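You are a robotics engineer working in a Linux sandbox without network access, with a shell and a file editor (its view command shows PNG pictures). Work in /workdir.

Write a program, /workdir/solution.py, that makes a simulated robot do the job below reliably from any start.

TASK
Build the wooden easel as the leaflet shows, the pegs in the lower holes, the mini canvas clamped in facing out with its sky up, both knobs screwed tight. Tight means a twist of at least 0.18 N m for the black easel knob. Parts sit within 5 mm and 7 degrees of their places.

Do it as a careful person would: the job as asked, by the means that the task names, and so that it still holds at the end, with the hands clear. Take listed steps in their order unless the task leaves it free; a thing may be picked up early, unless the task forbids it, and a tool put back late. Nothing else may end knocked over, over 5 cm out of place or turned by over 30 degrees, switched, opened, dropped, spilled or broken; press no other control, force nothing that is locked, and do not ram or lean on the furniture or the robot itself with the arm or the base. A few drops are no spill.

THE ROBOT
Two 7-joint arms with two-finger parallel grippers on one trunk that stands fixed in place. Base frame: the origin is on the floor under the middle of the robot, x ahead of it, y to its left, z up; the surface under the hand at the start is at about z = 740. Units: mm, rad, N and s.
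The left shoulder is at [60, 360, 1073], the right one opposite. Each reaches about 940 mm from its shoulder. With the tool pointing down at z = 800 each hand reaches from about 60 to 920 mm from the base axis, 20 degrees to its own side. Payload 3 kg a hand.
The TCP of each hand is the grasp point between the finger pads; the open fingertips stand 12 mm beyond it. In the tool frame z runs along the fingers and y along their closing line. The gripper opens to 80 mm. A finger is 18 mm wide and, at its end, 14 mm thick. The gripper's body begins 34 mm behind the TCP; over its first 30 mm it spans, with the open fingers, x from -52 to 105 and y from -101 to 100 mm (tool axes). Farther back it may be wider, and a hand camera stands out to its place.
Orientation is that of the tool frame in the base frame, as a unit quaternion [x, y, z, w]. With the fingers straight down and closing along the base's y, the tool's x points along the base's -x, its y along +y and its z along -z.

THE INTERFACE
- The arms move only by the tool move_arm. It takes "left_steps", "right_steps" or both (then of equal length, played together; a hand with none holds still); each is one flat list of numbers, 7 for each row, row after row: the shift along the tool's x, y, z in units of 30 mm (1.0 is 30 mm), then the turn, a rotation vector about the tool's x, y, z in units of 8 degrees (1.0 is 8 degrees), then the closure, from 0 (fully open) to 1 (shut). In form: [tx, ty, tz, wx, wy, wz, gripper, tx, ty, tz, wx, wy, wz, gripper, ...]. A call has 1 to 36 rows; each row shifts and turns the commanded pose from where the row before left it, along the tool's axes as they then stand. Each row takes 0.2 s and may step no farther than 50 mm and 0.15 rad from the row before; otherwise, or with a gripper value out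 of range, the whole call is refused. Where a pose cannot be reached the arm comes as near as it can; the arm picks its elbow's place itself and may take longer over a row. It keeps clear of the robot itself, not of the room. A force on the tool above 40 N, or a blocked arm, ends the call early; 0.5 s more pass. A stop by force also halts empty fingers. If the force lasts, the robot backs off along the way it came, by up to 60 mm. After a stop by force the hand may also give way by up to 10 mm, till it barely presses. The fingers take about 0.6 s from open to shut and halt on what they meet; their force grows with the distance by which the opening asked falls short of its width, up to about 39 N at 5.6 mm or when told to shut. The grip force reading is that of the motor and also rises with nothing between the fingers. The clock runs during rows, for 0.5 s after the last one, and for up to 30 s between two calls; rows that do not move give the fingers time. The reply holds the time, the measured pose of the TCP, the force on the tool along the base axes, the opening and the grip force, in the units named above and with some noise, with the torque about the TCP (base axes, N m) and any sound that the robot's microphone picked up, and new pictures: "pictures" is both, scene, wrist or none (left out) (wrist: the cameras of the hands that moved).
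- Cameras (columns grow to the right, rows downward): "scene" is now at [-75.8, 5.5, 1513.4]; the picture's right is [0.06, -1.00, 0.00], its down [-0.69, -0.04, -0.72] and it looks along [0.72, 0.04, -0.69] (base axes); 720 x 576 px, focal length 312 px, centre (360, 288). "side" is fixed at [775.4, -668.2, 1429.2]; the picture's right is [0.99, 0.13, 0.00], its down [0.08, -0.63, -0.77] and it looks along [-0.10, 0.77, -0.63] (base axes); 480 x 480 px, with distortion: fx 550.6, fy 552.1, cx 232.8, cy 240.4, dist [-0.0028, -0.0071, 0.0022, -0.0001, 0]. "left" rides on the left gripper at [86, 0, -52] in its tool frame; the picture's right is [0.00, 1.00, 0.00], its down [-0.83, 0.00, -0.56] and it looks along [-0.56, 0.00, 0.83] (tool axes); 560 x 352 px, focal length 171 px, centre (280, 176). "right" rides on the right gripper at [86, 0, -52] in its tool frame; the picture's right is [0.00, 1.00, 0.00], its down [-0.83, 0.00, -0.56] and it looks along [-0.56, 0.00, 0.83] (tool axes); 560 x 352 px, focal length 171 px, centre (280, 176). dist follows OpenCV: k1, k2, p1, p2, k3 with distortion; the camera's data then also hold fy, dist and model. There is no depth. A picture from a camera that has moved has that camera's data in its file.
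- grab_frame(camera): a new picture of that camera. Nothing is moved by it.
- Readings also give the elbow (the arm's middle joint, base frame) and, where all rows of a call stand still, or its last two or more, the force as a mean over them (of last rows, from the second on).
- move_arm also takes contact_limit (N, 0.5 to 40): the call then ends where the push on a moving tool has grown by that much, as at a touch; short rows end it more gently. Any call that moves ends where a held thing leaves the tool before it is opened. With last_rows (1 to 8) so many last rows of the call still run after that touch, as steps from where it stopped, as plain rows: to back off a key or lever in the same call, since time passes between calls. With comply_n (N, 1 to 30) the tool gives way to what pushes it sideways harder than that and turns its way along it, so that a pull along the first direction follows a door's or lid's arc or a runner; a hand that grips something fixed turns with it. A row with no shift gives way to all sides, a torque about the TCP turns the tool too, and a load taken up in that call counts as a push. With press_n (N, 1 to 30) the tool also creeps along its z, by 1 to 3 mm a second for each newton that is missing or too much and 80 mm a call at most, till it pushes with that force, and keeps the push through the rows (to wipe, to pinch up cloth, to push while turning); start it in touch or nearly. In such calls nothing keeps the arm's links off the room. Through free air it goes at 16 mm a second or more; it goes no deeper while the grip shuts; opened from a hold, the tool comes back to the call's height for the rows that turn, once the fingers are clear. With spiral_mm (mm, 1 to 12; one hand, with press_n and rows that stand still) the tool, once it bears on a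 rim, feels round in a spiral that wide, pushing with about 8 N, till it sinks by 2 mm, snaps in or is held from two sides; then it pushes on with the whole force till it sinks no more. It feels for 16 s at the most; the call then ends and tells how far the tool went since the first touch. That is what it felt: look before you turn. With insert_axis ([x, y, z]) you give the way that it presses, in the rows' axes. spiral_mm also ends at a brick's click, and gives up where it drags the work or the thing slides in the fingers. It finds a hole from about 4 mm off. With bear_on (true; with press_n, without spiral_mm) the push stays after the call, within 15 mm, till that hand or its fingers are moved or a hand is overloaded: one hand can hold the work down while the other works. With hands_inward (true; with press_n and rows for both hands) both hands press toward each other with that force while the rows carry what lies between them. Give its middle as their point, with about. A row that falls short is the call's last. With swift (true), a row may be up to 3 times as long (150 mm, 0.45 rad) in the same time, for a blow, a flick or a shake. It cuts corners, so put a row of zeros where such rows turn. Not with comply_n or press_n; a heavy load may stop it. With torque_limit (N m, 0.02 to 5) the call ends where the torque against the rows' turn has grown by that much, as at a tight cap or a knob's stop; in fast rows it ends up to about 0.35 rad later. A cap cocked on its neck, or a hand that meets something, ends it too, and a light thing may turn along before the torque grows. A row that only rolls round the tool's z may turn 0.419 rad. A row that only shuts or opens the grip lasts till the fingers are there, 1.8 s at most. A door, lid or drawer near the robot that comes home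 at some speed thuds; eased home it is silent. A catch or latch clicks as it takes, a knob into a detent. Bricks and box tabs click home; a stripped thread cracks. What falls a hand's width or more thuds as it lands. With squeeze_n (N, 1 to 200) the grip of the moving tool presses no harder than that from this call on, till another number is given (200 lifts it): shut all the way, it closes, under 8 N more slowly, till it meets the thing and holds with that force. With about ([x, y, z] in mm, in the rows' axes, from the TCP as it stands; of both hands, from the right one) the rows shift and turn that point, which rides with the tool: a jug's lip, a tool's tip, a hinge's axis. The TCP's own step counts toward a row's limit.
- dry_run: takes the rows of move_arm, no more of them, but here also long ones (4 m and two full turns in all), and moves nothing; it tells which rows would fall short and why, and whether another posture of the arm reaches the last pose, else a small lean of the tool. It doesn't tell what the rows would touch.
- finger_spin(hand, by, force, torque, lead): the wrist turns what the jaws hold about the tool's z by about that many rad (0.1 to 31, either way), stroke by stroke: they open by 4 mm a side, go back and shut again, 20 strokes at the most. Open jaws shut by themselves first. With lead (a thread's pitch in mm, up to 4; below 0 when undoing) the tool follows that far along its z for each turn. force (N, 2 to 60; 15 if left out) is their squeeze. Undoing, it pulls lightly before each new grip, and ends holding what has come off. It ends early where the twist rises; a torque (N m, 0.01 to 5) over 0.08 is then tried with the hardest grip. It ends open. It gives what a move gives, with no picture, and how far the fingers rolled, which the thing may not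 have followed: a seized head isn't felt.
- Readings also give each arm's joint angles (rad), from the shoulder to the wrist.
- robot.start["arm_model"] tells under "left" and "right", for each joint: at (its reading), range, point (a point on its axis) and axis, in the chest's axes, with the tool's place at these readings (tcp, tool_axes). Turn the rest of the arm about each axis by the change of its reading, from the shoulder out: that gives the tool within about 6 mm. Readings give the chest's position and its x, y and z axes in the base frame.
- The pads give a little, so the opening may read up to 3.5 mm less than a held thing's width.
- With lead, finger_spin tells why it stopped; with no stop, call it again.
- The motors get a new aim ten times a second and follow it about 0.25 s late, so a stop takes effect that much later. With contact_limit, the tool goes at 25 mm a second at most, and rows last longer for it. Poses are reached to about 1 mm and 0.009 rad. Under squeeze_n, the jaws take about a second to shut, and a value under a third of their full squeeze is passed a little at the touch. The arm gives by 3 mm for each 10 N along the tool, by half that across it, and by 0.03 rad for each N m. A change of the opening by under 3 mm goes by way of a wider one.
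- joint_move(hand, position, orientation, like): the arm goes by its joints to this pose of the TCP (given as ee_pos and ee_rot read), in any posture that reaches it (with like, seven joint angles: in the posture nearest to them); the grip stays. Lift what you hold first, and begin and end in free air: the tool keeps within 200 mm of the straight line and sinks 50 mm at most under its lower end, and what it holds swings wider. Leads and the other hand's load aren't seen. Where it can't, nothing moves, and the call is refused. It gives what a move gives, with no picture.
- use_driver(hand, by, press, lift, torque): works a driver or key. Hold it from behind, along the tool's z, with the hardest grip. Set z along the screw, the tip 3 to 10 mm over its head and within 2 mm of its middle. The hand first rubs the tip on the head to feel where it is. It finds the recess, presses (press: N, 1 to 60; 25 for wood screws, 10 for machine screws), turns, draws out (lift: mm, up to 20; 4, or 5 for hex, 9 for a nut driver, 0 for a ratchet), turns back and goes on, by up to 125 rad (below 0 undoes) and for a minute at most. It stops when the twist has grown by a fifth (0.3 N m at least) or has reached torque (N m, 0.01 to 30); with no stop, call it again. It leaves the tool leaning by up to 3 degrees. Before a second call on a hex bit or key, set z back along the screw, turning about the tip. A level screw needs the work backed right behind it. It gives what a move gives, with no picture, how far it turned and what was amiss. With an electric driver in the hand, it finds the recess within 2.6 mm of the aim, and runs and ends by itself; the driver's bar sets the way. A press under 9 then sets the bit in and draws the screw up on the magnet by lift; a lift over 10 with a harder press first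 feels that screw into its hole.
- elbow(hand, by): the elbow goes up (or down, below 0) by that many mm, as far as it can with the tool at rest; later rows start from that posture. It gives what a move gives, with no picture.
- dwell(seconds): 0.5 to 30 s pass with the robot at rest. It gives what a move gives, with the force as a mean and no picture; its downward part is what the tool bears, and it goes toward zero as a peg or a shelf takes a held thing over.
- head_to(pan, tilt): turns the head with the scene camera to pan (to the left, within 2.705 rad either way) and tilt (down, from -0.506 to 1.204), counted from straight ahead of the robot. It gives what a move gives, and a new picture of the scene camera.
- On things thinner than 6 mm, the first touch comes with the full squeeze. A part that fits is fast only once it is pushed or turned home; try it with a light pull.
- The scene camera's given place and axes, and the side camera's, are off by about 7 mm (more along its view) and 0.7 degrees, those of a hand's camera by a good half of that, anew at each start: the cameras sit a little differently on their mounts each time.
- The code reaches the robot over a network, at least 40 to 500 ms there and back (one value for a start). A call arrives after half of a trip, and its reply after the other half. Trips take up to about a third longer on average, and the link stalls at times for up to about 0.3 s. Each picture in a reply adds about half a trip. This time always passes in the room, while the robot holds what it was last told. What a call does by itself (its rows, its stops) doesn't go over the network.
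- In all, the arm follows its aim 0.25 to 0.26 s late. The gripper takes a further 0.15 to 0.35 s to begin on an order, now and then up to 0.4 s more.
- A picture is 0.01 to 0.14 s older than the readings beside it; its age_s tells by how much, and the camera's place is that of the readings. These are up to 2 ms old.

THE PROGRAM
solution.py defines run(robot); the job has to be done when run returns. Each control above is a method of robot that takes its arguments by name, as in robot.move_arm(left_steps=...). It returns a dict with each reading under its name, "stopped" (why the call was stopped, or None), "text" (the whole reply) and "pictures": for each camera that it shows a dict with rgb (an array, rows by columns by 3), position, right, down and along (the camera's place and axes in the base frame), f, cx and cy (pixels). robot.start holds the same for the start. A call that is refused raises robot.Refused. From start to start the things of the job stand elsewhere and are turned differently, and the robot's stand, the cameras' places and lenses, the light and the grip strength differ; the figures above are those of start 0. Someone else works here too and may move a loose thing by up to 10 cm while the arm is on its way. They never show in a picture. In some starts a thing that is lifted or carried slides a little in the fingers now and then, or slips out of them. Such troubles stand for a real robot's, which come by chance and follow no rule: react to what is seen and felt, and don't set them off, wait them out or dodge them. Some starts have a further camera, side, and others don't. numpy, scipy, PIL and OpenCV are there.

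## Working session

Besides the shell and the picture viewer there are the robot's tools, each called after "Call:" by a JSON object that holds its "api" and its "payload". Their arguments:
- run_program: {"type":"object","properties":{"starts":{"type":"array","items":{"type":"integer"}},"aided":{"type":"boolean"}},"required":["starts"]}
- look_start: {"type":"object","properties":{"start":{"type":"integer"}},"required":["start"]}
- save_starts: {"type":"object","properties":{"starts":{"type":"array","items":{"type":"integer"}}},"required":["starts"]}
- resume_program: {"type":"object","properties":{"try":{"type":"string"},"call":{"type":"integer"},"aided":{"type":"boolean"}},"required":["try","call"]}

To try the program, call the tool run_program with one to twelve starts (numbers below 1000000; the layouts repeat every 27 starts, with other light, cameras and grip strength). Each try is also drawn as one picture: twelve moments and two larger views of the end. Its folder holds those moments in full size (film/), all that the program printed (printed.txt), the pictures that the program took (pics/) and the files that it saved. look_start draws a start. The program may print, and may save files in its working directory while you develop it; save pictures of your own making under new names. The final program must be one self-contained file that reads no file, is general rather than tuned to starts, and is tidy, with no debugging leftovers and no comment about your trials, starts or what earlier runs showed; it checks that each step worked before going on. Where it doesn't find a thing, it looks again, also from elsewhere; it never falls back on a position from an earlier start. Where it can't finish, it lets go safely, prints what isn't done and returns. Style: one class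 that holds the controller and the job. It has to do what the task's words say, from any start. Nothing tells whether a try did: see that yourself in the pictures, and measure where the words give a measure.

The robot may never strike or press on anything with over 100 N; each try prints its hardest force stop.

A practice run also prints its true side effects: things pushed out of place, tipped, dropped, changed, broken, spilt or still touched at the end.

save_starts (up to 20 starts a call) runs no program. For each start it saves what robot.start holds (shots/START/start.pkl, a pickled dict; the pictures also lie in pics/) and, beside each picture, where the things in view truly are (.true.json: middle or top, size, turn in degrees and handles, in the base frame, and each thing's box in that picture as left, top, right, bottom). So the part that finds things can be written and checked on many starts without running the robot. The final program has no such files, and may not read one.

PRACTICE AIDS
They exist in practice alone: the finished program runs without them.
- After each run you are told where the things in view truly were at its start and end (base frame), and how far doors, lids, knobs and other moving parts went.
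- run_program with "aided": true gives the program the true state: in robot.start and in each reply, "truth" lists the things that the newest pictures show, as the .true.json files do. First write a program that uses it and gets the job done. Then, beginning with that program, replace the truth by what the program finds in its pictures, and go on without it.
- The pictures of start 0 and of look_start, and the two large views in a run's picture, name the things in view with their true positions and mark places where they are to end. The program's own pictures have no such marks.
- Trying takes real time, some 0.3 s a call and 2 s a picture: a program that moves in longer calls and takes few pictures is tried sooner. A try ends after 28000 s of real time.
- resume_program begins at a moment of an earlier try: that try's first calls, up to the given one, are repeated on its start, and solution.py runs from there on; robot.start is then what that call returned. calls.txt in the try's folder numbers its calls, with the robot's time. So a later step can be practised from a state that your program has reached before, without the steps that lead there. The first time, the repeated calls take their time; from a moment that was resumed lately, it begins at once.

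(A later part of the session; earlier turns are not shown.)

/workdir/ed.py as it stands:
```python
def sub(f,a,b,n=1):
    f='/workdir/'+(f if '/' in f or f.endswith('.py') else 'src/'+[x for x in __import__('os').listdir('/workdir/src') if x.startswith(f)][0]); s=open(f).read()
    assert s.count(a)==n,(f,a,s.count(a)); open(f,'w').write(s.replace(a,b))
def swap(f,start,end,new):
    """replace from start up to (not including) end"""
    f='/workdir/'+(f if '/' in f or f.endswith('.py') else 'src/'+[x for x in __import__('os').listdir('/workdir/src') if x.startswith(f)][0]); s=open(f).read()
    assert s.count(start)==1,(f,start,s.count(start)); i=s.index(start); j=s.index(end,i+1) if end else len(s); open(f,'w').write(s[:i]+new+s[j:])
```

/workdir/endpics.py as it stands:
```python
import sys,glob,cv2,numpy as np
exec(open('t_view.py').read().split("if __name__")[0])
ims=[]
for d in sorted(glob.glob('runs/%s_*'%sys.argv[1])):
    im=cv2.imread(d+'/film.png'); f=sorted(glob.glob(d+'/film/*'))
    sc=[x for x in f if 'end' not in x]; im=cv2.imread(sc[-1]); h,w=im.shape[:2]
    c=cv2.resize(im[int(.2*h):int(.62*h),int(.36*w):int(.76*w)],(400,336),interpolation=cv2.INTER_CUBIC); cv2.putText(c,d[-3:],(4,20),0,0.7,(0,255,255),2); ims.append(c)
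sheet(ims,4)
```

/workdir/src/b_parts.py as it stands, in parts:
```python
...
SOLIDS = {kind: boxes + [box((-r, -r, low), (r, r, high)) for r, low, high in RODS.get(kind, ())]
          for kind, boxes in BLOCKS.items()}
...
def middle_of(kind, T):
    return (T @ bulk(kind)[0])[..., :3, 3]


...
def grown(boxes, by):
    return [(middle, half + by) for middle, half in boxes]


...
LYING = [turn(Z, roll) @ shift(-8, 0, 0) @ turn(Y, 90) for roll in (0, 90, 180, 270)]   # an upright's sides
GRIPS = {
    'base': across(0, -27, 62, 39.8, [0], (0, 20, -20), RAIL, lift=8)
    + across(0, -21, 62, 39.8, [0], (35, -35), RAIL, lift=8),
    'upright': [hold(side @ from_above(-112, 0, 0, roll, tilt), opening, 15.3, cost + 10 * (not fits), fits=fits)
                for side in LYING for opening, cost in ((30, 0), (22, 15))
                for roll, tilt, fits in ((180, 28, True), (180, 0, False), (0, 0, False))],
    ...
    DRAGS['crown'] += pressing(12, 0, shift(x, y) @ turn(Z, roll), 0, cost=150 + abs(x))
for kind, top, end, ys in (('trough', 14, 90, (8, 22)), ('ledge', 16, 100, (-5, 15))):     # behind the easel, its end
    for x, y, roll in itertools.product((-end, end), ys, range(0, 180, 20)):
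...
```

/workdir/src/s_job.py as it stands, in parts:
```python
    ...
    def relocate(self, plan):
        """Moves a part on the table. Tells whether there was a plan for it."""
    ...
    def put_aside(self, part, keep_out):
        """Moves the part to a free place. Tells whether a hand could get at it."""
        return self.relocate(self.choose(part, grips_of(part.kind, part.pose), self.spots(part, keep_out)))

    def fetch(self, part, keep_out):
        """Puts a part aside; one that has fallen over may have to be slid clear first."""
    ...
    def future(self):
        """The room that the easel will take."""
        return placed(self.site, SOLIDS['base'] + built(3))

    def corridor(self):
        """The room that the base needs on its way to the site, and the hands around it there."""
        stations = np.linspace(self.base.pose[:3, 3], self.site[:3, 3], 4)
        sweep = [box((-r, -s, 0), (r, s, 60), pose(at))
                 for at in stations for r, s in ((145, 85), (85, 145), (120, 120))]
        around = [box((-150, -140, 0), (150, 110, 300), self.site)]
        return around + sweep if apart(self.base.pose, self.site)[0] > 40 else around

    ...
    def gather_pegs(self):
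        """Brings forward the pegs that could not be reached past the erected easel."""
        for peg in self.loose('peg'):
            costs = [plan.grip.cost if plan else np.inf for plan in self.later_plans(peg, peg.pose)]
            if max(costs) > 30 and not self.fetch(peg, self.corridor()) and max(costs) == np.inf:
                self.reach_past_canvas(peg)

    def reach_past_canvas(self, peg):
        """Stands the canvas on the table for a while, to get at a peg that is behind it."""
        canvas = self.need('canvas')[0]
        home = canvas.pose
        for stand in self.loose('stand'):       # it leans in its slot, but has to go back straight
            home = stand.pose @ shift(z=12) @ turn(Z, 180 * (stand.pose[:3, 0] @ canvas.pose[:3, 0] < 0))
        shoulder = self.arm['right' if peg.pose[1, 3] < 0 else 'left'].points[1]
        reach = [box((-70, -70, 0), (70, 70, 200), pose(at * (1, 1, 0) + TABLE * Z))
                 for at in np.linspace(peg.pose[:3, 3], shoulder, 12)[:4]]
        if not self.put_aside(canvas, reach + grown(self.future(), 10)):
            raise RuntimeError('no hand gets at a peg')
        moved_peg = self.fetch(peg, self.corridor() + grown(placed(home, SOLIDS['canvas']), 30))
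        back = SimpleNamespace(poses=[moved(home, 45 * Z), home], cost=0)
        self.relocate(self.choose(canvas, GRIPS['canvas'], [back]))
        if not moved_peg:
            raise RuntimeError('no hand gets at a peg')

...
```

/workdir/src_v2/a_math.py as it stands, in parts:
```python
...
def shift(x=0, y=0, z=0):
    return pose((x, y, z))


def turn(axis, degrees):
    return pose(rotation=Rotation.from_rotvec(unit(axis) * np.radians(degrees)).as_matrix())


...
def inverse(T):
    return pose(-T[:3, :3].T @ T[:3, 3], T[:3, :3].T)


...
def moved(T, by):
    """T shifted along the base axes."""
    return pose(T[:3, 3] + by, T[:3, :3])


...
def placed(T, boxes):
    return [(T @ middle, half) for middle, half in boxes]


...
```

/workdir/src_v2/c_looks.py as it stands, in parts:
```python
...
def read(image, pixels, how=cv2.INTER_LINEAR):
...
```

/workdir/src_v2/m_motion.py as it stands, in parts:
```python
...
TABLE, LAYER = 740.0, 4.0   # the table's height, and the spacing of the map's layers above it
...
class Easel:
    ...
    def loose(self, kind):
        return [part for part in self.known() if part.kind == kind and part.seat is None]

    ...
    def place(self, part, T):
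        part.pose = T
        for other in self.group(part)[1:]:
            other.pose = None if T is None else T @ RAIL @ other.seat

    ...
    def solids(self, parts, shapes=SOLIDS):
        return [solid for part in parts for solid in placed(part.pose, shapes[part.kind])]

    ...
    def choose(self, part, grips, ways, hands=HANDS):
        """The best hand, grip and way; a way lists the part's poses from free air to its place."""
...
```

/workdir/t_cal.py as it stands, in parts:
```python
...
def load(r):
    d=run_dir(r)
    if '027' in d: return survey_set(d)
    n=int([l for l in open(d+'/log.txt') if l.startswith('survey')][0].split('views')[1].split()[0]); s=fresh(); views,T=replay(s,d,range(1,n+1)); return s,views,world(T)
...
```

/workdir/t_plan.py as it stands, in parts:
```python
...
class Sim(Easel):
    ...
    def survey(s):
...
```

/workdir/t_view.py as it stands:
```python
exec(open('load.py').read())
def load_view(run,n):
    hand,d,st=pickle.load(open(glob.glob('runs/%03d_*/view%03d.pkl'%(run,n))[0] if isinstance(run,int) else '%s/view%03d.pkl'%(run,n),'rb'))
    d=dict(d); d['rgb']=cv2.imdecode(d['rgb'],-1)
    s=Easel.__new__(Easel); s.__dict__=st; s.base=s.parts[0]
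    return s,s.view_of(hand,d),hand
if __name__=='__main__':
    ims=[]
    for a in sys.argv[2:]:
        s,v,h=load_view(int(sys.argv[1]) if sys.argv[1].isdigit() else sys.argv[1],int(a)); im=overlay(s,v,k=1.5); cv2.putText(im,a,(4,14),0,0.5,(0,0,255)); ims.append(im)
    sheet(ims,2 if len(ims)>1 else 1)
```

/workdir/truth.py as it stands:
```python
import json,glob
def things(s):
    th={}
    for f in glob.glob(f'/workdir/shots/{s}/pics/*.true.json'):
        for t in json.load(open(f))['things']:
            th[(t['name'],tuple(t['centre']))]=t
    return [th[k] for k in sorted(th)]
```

```bash
cd /workdir && export OMP_NUM_THREADS=1 OPENBLAS_NUM_THREADS=1; python - <<'E'
exec(open('ed.py').read())
sub('b_parts',"(-5, 15))):     # behind the easel, its end","(-2, 15))):     # likewise, only an end")
sub('s_job','''        if not self.put_aside(canvas, reach + grown(self.future(), 10)):
            raise RuntimeError('no hand gets at a peg')
        moved_peg = self.fetch(peg, self.corridor() + grown(placed(home, SOLIDS['canvas']), 30))
        back = SimpleNamespace(poses=[moved(home, 45 * Z), home], cost=0)
        self.relocate(self.choose(canvas, GRIPS['canvas'], [back]))
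        if not moved_peg:
''','''        if not self.put_aside(canvas, reach + grown(self.future(), 10) + grown(self.solids(self.loose('upright')), 80)):
            raise RuntimeError('no hand gets at a peg')
        moved_peg = self.fetch(peg, self.corridor() + grown(placed(home, SOLIDS['canvas']), 30))
        back = SimpleNamespace(poses=[moved(home, 45 * Z), home], cost=0)
        self.relocate(self.choose(canvas, GRIPS['canvas'], [back]))
        if not moved_peg:
''')
E
cat > t_250.py <<'E'
exec(open('t_plan.py').read().split("if __name__")[0])
s=Sim(7); s.survey(); s.failed=[]
old=pickle.load(open('v/sv250.pkl','rb')); s.room,s.outline=old['room'],old['outline']
for p,q in zip(s.parts,old['parts']): p.pose=q.pose
s.site=shift(609,-9,TABLE)@turn(Z,-90); s.place(s.base,s.site)
for p,y in zip(s.loose('upright'),(580,520)): p.pose=shift(775,y,TABLE)@turn(Z,180)@inverse(LYING[0])
print([middle_of('upright',p.pose).round() for p in s.loose('upright')])
t=time.time()
for i in range(2):
    try: s.gather_pegs(); print('ok',s.log,time.time()-t,flush=True); break
    except RuntimeError as e: print(e,s.log,time.time()-t,flush=True)
E
(timeout 110 python t_250.py 2>&1 | cut -c1-400 & timeout 110 python t_257.py ledge,783,-12,-94 2>&1| cut -c1-400; wait); awk 'length>120' src/*.py
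```

```text
ledge,783,-12,-94 [('left', array([0., 0., 0.])), ('right', array([inf, inf, inf]))]
   ok ['claL0>600,260,-90', 'ledLp200>783,188,-94', 'ledL0'] room 0.30 cpu 12
[array([890., 580., 748.]), array([890., 520., 748.])]
no hand gets at a peg ['canR0>540,-260,90', 'canR0>759,-270,-73'] 61.47041869163513
no hand gets at a peg ['canR0>540,-260,90', 'canR0>759,-270,-73', 'canR0>540,-260,89', 'canR0>759,-270,-73'] 104.49188613891602
```

```bash
cd /workdir && export OMP_NUM_THREADS=1 OPENBLAS_NUM_THREADS=1; python - <<'E'
exec(open('ed.py').read())
sub('s_job','''        if not self.put_aside(canvas, reach + grown(self.future(), 10) + grown(self.solids(self.loose('upright')), 80)):
''','''        keep_out = reach + grown(self.solids(self.loose('upright')), 80)
        if not any(self.put_aside(canvas, keep_out + grown(room, 10)) for room in (self.corridor(), self.future())):
''')
sub('t_250.py','shift(775,y','shift(545,y')
sub('t_250.py','range(2)','range(1)')
E
(timeout 85 python t_250.py 2>&1 | cut -c1-400 & timeout 85 python t_plan.py 26 2>&1| cut -c1-400; wait); awk 'length>120' src/*.py
```

```text
[array([660., 580., 748.]), array([660., 520., 748.])]
ok ['canR0>540,-300,90', 'pegR45>660,-200,-45', 'canR0>759,-270,-73'] 16.138110876083374
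26 ok cpu 44 t 832 short 0 room 0.06 uprL0>660,580,-82 uprL10>660,520,0 pegR0>690,-420,-90 basL35>610,-10,-89 pegR40>660,-360,45 uprL0 uprL0 troL0 pegR0 pegR0 ledL0 canR0 claL0 croLp35>799,173,-88 croL18 knoR0 knoR0
```

```bash
cd /workdir && cat src/*.py > solution.py && cp solution.py sol_v3.py && rm -rf src_v3 && cp -r src src_v3 && python -c "import solution" && md5sum solution.py && diff sol_v2.py sol_v3.py
```

```text
4c973675b0d26628941bba1fef377262  solution.py
538a539,541
> for kind, top, end, ys in (('trough', 14, 90, (8, 22)), ('ledge', 16, 100, (-2, 15))):     # likewise, only an end
>     for x, y, roll in itertools.product((-end, end), ys, range(0, 180, 20)):
>         DRAGS[kind] += pressing(top, 0, shift(x, y) @ turn(Z, roll), 0, cost=150)
1639,1641c1642,1648
<             height = self.push(hand, level, -8, 1.5 if part.kind == 'peg' else 3, 1.5 if part.kind == 'peg' else 3)
<             if height > (7 if part.kind == 'peg' else 20):
<                 raise RuntimeError('the %s does not reach the table' % part.kind)
---
>             gently, too_high = (1.5, 7) if part.kind == 'peg' else (3, 20)
>             asides = [2, -2, 4, -4] * (part.kind == 'canvas')       # it may have to feel for its slot
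>             while self.push(hand, level, -8, gently, gently) > too_high:
>                 if not asides:
>                     raise RuntimeError('the %s does not reach the table' % part.kind)
>                 self.push(hand, level, self.offset(hand, level)[2] + 8, 8, 4)
>                 self.bring(hand, T @ shift(0, asides.pop(0), self.offset(hand, level)[2]))
1774a1782,1790
>     def make_way(self, part):
>         """Clears the lane along which a part behind the easel can be slid out. Tells whether it moved anything."""
>         if not (part.kind in DRAGS and part.pose[0, 3] > self.site[0, 3] and abs((part.pose - self.site)[1, 3]) < 120):
>             return False
>         lane = [solid for y in (0, 130, 260) for solid in placed(moved(part.pose, y * Y), SOLIDS[part.kind])]
>         return any(self.put_aside(other, self.corridor() + grown(lane, 15))
>                    for kind in ('ledge', 'clamp', 'crown') for other in self.loose(kind)
>                    if other is not part and clearance(other.pose, SOLIDS[kind], lane)[0] < 15)
> 
1853c1869,1870
<         if not self.put_aside(canvas, reach + grown(self.future(), 10)):
---
>         keep_out = reach + grown(self.solids(self.loose('upright')), 80)
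>         if not any(self.put_aside(canvas, keep_out + grown(room, 10)) for room in (self.corridor(), self.future())):
1994c2011
<             if not (self.put_aside(parts[0], self.corridor()) or self.draw_near(parts[0])):
---
>             if not (self.put_aside(parts[0], self.corridor()) or self.make_way(parts[0]) or self.draw_near(parts[0])):
```

Call:
{"api": "run_program", "payload": {"starts": [277,279,284,260]}}

```text
start 277: the program ran to its end; ended at 1838 s after 747 calls; force stops 0; side effects: none; picture: runs/048_start277/film.png
truly, at the start (base frame, mm): easel base middle [787.0, -18.0, 770.0], turned 59.0 degrees; easel upright middle [550.0, -63.0, 748.0], turned 93.0 degrees; ledge peg middle [940.0, -242.0, 764.0], turned -116.0 degrees; easel upright middle [607.0, -83.0, 748.0], turned 93.0 degrees; ledge peg middle [680.0, -268.0, 764.0], turned 164.0 degrees; brush trough middle [577.0, 255.0, 747.0], turned -82.0 degrees; canvas ledge middle [690.0, 308.0, 751.0], turned -81.0 degrees; dark canvas clamp middle [786.0, 254.0, 751.0], turned -96.0 degrees; crown rail middle [903.0, 232.0, 746.0], turned -100.0 degrees; mini canvas middle [761.0, -271.0, 815.0], turned -74.0 degrees; black easel knob middle [617.0, -347.0, 782.0], turned -97.0 degrees; black easel knob middle [611.0, -394.0, 782.0], turned -97.0 degrees; fittings block middle [619.0, -327.0, 760.0], turned -97.0 degrees; slotted canvas block middle [761.0, -271.0, 757.0], turned -74.0 degrees; black canvas cradle middle [632.0, -517.0, 748.0], turned -90.0 degrees
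truly, at the end (base frame, mm): easel base middle [610.0, -11.0, 770.0], turned -90.0 degrees; easel upright middle [640.0, 49.0, 895.0], turned -90.0 degrees; ledge peg middle [623.0, -71.0, 829.0], turned -91.0 degrees; easel upright middle [640.0, -71.0, 895.0], turned -90.0 degrees; ledge peg middle [623.0, 49.0, 829.0], turned -62.0 degrees; brush trough middle [608.0, -11.0, 806.0], turned -90.0 degrees; canvas ledge middle [622.0, -11.0, 847.0], turned -90.0 degrees; dark canvas clamp middle [646.0, -11.0, 981.0], turned -90.0 degrees; crown rail middle [660.0, -11.0, 1005.0], turned 91.0 degrees; mini canvas middle [627.0, -9.0, 915.0], turned -90.0 degrees; black easel knob middle [662.0, -71.0, 1021.0], turned -122.0 degrees; black easel knob middle [662.0, 49.0, 1021.0], turned 33.0 degrees; fittings block middle [620.0, -326.0, 760.0], turned -96.0 degrees; black canvas cradle middle [632.0, -517.0, 748.0], turned -90.0 degrees; black canvas cradle middle [632.0, -587.0, 748.0], turned -90.0 degrees
Trouble: the upright is not where it was
The easel is built.

start 279: the program ran to its end; ended at 1670 s after 866 calls; force stops 0; side effects: ez peg0 on the floor; picture: runs/048_start279/film.png
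truly, at the start (base frame, mm): easel base middle [777.0, -30.0, 770.0], turned 90.0 degrees; easel upright middle [570.0, 1.0, 748.0], turned 101.0 degrees; ledge peg middle [542.0, -306.0, 764.0], turned 62.0 degrees; easel upright middle [667.0, 20.0, 748.0], turned 91.0 degrees; ledge peg middle [898.0, -75.0, 764.0], turned -118.0 degrees; brush trough middle [592.0, 355.0, 747.0], turned -83.0 degrees; canvas ledge middle [701.0, 336.0, 751.0], turned -83.0 degrees; dark canvas clamp middle [804.0, 207.0, 751.0], turned 79.0 degrees; crown rail middle [836.0, 403.0, 746.0], turned 92.0 degrees; mini canvas middle [852.0, -265.0, 815.0], turned -84.0 degrees; black easel knob middle [640.0, -334.0, 782.0], turned -123.0 degrees; black easel knob middle [614.0, -375.0, 782.0], turned -123.0 degrees; fittings block middle [650.0, -318.0, 760.0], turned -123.0 degrees; black canvas cradle middle [632.0, -517.0, 748.0], turned -90.0 degrees; slotted canvas block middle [852.0, -265.0, 757.0], turned -84.0 degrees; black canvas cradle middle [632.0, -587.0, 748.0], turned -90.0 degrees
truly, at the end (base frame, mm): easel base middle [609.0, -10.0, 770.0], turned -90.0 degrees; easel upright middle [638.0, 50.0, 895.0], turned -90.0 degrees; ledge peg middle [358.0, -32.0, 7.0], turned 41.0 degrees; easel upright middle [639.0, -71.0, 895.0], turned -90.0 degrees; ledge peg middle [622.0, -71.0, 829.0], turned 86.0 degrees; brush trough middle [607.0, -11.0, 806.0], turned -90.0 degrees; canvas ledge middle [701.0, 336.0, 751.0], turned -83.0 degrees; dark canvas clamp middle [804.0, 207.0, 751.0], turned 79.0 degrees; crown rail middle [836.0, 403.0, 746.0], turned 92.0 degrees; mini canvas middle [853.0, -265.0, 815.0], turned -84.0 degrees; black easel knob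 middle [640.0, -334.0, 782.0], turned -123.0 degrees; black easel knob middle [614.0, -375.0, 782.0], turned -123.0 degrees; black canvas cradle middle [632.0, -517.0, 748.0], turned -90.0 degrees; fittings block middle [650.0, -318.0, 760.0], turned -123.0 degrees; black canvas cradle middle [632.0, -587.0, 748.0], turned -90.0 degrees
Trouble: the upright slipped out of the fingers
Trouble: the peg slipped out of the fingers
Trouble: the peg is not to be seen
Trouble: the peg is not to be seen
Trouble: the peg is not to be seen
Trouble: the peg is not to be seen
Trouble: the peg is not to be seen
Trouble: the peg is not to be seen
Trouble: the peg is not to be seen
Trouble: the peg is not to be seen
Not done: fitting the peg, fitting the ledge, fitting the canvas, fitting the clamp, fitting the crown, fitting the knob, pushing the pegs home, fitting the knob, centring the canvas, pushing the pegs home, the last look

start 284: the program ran to its end; ended at 1845 s after 896 calls; force stops 0; side effects: none; picture: runs/048_start284/film.png
truly, at the start (base frame, mm): easel base middle [755.0, 12.0, 770.0], turned -88.0 degrees; easel upright middle [542.0, -37.0, 748.0], turned 92.0 degrees; ledge peg middle [665.0, -316.0, 764.0], turned -31.0 degrees; easel upright middle [614.0, -6.0, 748.0], turned 101.0 degrees; ledge peg middle [902.0, -288.0, 764.0], turned 152.0 degrees; brush trough middle [589.0, 285.0, 747.0], turned -98.0 degrees; canvas ledge middle [691.0, 264.0, 751.0], turned -95.0 degrees; dark canvas clamp middle [778.0, 270.0, 751.0], turned -90.0 degrees; crown rail middle [916.0, 301.0, 746.0], turned -21.0 degrees; mini canvas middle [783.0, -240.0, 815.0], turned -82.0 degrees; black easel knob middle [607.0, -295.0,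 782.0], turned -83.0 degrees; black easel knob middle [613.0, -343.0, 782.0], turned -83.0 degrees; fittings block middle [605.0, -275.0, 760.0], turned -83.0 degrees; slotted canvas block middle [783.0, -240.0, 757.0], turned -82.0 degrees; leaflet middle [966.0, -8.0, 873.0], turned -94.0 degrees; black canvas cradle middle [632.0, -517.0, 748.0], turned -90.0 degrees
truly, at the end (base frame, mm): easel base middle [613.0, -8.0, 770.0], turned -91.0 degrees; easel upright middle [640.0, -68.0, 895.0], turned -91.0 degrees; ledge peg middle [625.0, -68.0, 828.0], turned -93.0 degrees; easel upright middle [641.0, 51.0, 895.0], turned -93.0 degrees; ledge peg middle [626.0, 52.0, 829.0], turned -117.0 degrees; brush trough middle [610.0, -8.0, 806.0], turned -91.0 degrees; canvas ledge middle [624.0, -8.0, 847.0], turned -91.0 degrees; dark canvas clamp middle [645.0, -9.0, 981.0], turned -90.0 degrees; crown rail middle [659.0, -9.0, 1006.0], turned -91.0 degrees; mini canvas middle [627.0, -9.0, 915.0], turned -91.0 degrees; black easel knob middle [662.0, 51.0, 1022.0], turned -1.0 degrees; black easel knob middle [660.0, -68.0, 1022.0], turned 94.0 degrees; fittings block middle [605.0, -275.0, 760.0], turned -83.0 degrees; black canvas cradle middle [632.0, -517.0, 748.0], turned -90.0 degrees; black canvas cradle middle [632.0, -587.0, 748.0], turned -90.0 degrees
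Trouble: the fingers did not close on the base
Trouble: the fingers did not close on the base
Trouble: the fingers did not close on the base
Trouble: the peg is not where it was
The easel is built.

start 260: the program ran to its end; ended at 1806 s after 710 calls; force stops 0; side effects: none; picture: runs/048_start260/film.png
truly, at the start (base frame, mm): easel base middle [840.0, 165.0, 770.0], turned -4.0 degrees; easel upright middle [631.0, 154.0, 748.0], turned 93.0 degrees; ledge peg middle [769.0, -220.0, 764.0], turned -69.0 degrees; easel upright middle [685.0, 111.0, 748.0], turned 87.0 degrees; ledge peg middle [699.0, -56.0, 764.0], turned -39.0 degrees; brush trough middle [640.0, 439.0, 747.0], turned -85.0 degrees; canvas ledge middle [740.0, 375.0, 751.0], turned -90.0 degrees; dark canvas clamp middle [816.0, 352.0, 751.0], turned -87.0 degrees; crown rail middle [940.0, 396.0, 746.0], turned -102.0 degrees; mini canvas middle [892.0, -176.0, 815.0], turned -96.0 degrees; black easel knob middle [627.0, -222.0, 782.0], turned -104.0 degrees; black easel knob middle [615.0, -269.0, 782.0], turned -104.0 degrees; fittings block middle [632.0, -203.0, 760.0], turned -104.0 degrees; black canvas cradle middle [682.0, -417.0, 748.0], turned -90.0 degrees
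truly, at the end (base frame, mm): easel base middle [649.0, 28.0, 770.0], turned -90.0 degrees; easel upright middle [677.0, -32.0, 895.0], turned -91.0 degrees; ledge peg middle [662.0, 88.0, 829.0], turned 90.0 degrees; easel upright middle [677.0, 88.0, 895.0], turned -92.0 degrees; ledge peg middle [661.0, -32.0, 828.0], turned 97.0 degrees; brush trough middle [646.0, 28.0, 806.0], turned -90.0 degrees; canvas ledge middle [660.0, 28.0, 847.0], turned -90.0 degrees; dark canvas clamp middle [682.0, 28.0, 981.0], turned -90.0 degrees; crown rail middle [697.0, 28.0, 1005.0], turned -90.0 degrees; mini canvas middle [664.0, 27.0, 915.0], turned -90.0 degrees; black easel knob middle [698.0, 87.0, 1021.0], turned -7.0 degrees; black easel knob middle [698.0, -32.0, 1021.0], turned 110.0 degrees; black canvas cradle middle [682.0, -417.0, 748.0], turned -90.0 degrees; black canvas cradle middle [682.0, -487.0, 748.0], turned -90.0 degrees; long molding middle [645.0, -643.0, 757.0], turned -90.0 degrees; fittings block middle [631.0, -203.0, 760.0], turned -104.0 degrees
Trouble: the crown is not where it was
The easel is built.
```

```bash
cd /workdir; for d in runs/048_* runs/047_*; do echo $d $(stat -c %y $d/solution.py | cut -c12-19) $(ls -tr --time-style=+%T -l $d/pics | sed -n '2p;$p' | awk '{print $6}') $(stat -c %y $d/film.png | cut -c12-19); done; timeout 20 python endpics.py 048 2>&1 | tail -n 3; md5sum solution.py
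```

```text
runs/048_start260 17:38:07 00:00:00 00:00:00 00:00:00
runs/048_start277 17:37:55 00:00:00 00:00:00 00:00:00
runs/048_start279 17:38:05 00:00:00 00:00:00 00:00:00
runs/048_start284 17:37:58 00:00:00 00:00:00 00:00:00
runs/047_start248 16:31:37 00:00:00 00:00:00 00:00:00
runs/047_start249 16:31:37 00:00:00 00:00:00 00:00:00
runs/047_start250 16:31:37 00:00:00 00:00:00 00:00:00
runs/047_start251 16:29:59 00:00:00 00:00:00 00:00:00
runs/047_start252 16:30:01 00:00:00 00:00:00 00:00:00
runs/047_start253 16:30:53 00:00:00 00:00:00 00:00:00
runs/047_start254 16:30:06 00:00:00 00:00:00 00:00:00
runs/047_start255 16:30:46 00:00:00 00:00:00 00:00:00
runs/047_start256 16:30:05 00:00:00 00:00:00 00:00:00
runs/047_start257 16:30:48 00:00:00 00:00:00 00:00:00
runs/047_start258 16:30:44 00:00:00 00:00:00 00:00:00
runs/047_start259 16:31:30 00:00:00 00:00:00 00:00:00
4c973675b0d26628941bba1fef377262  solution.py
```

View /workdir/v/a.png

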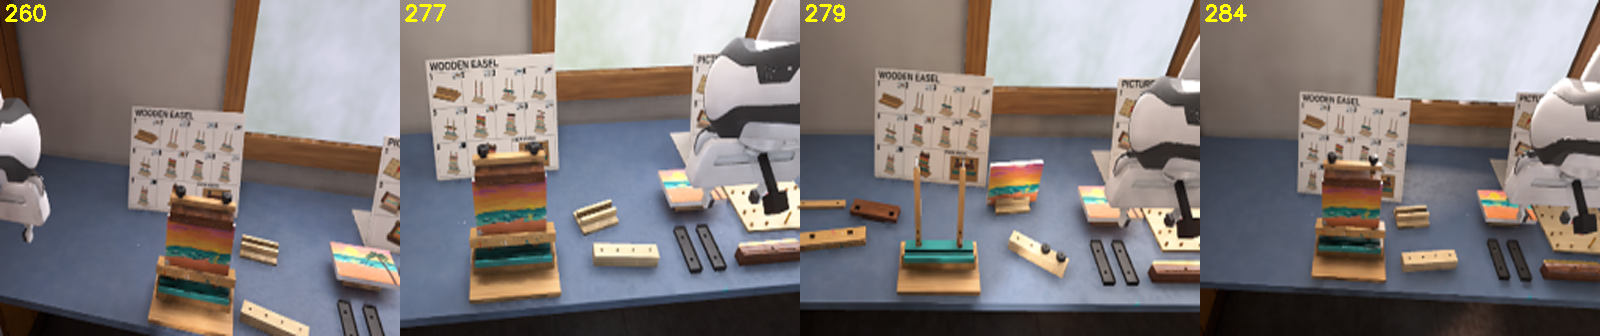

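```bash
cd /workdir && timeout 20 python endpics.py 047 2>&1 | tail -n 3; cmp solution.py runs/048_start260/solution.py && echo same-as-run; grep -nE "open\(|pickle|imread|imwrite|truth" solution.py
```

```text
same-as-run
```

View /workdir/v/a.png

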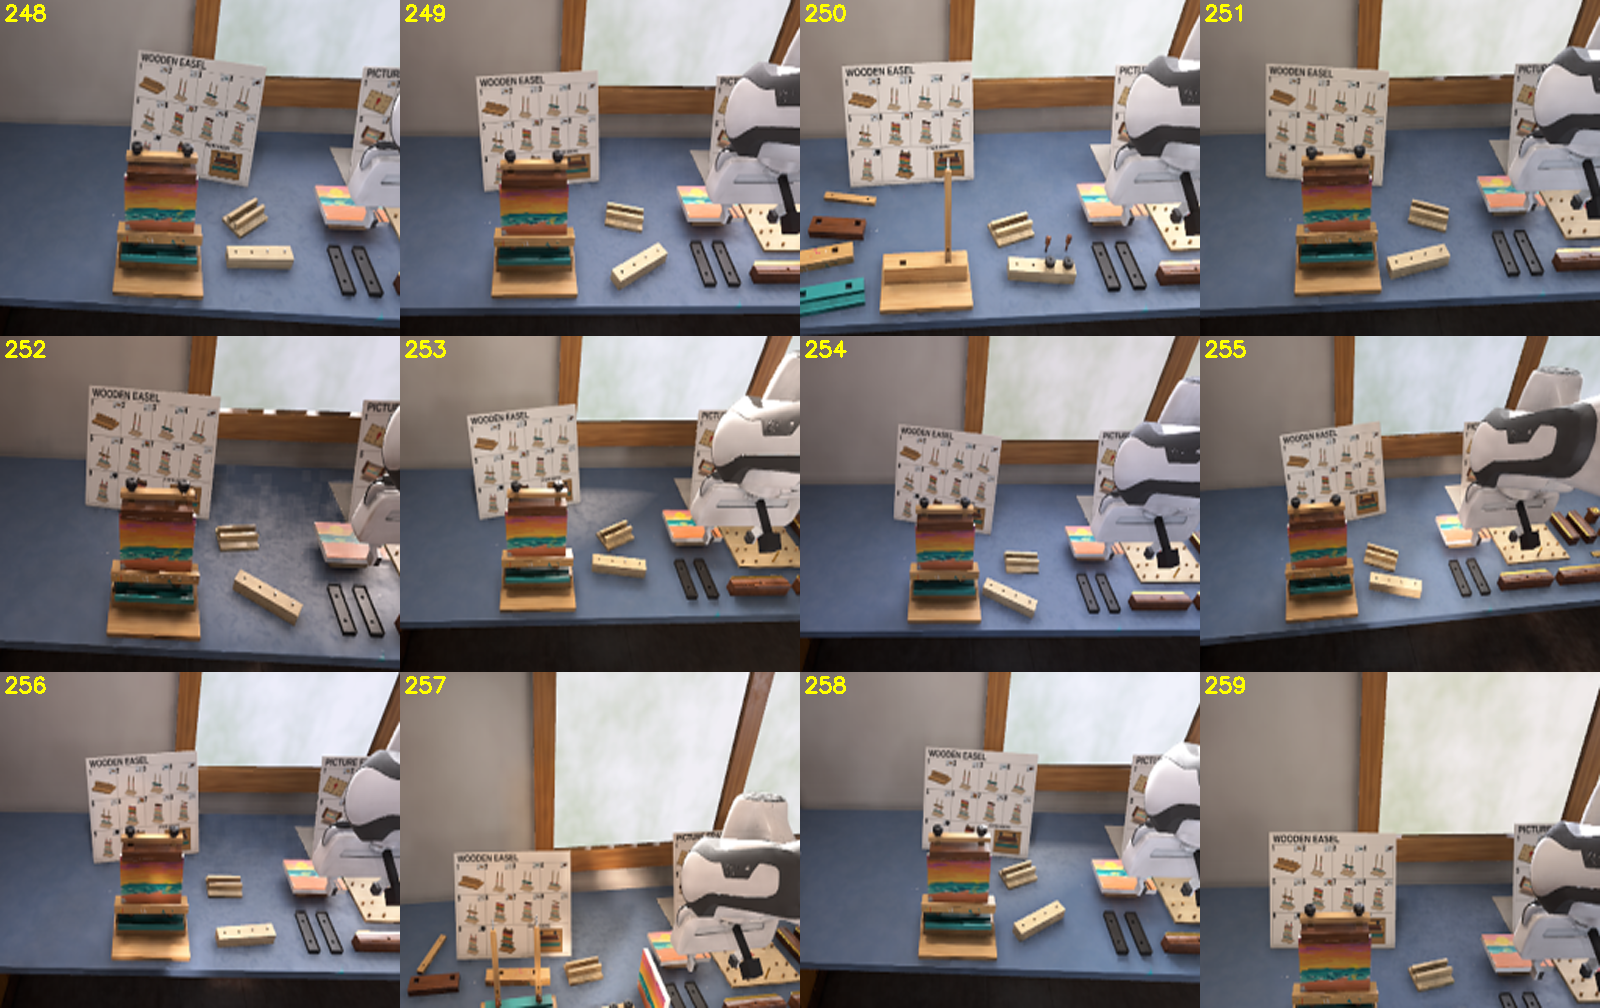

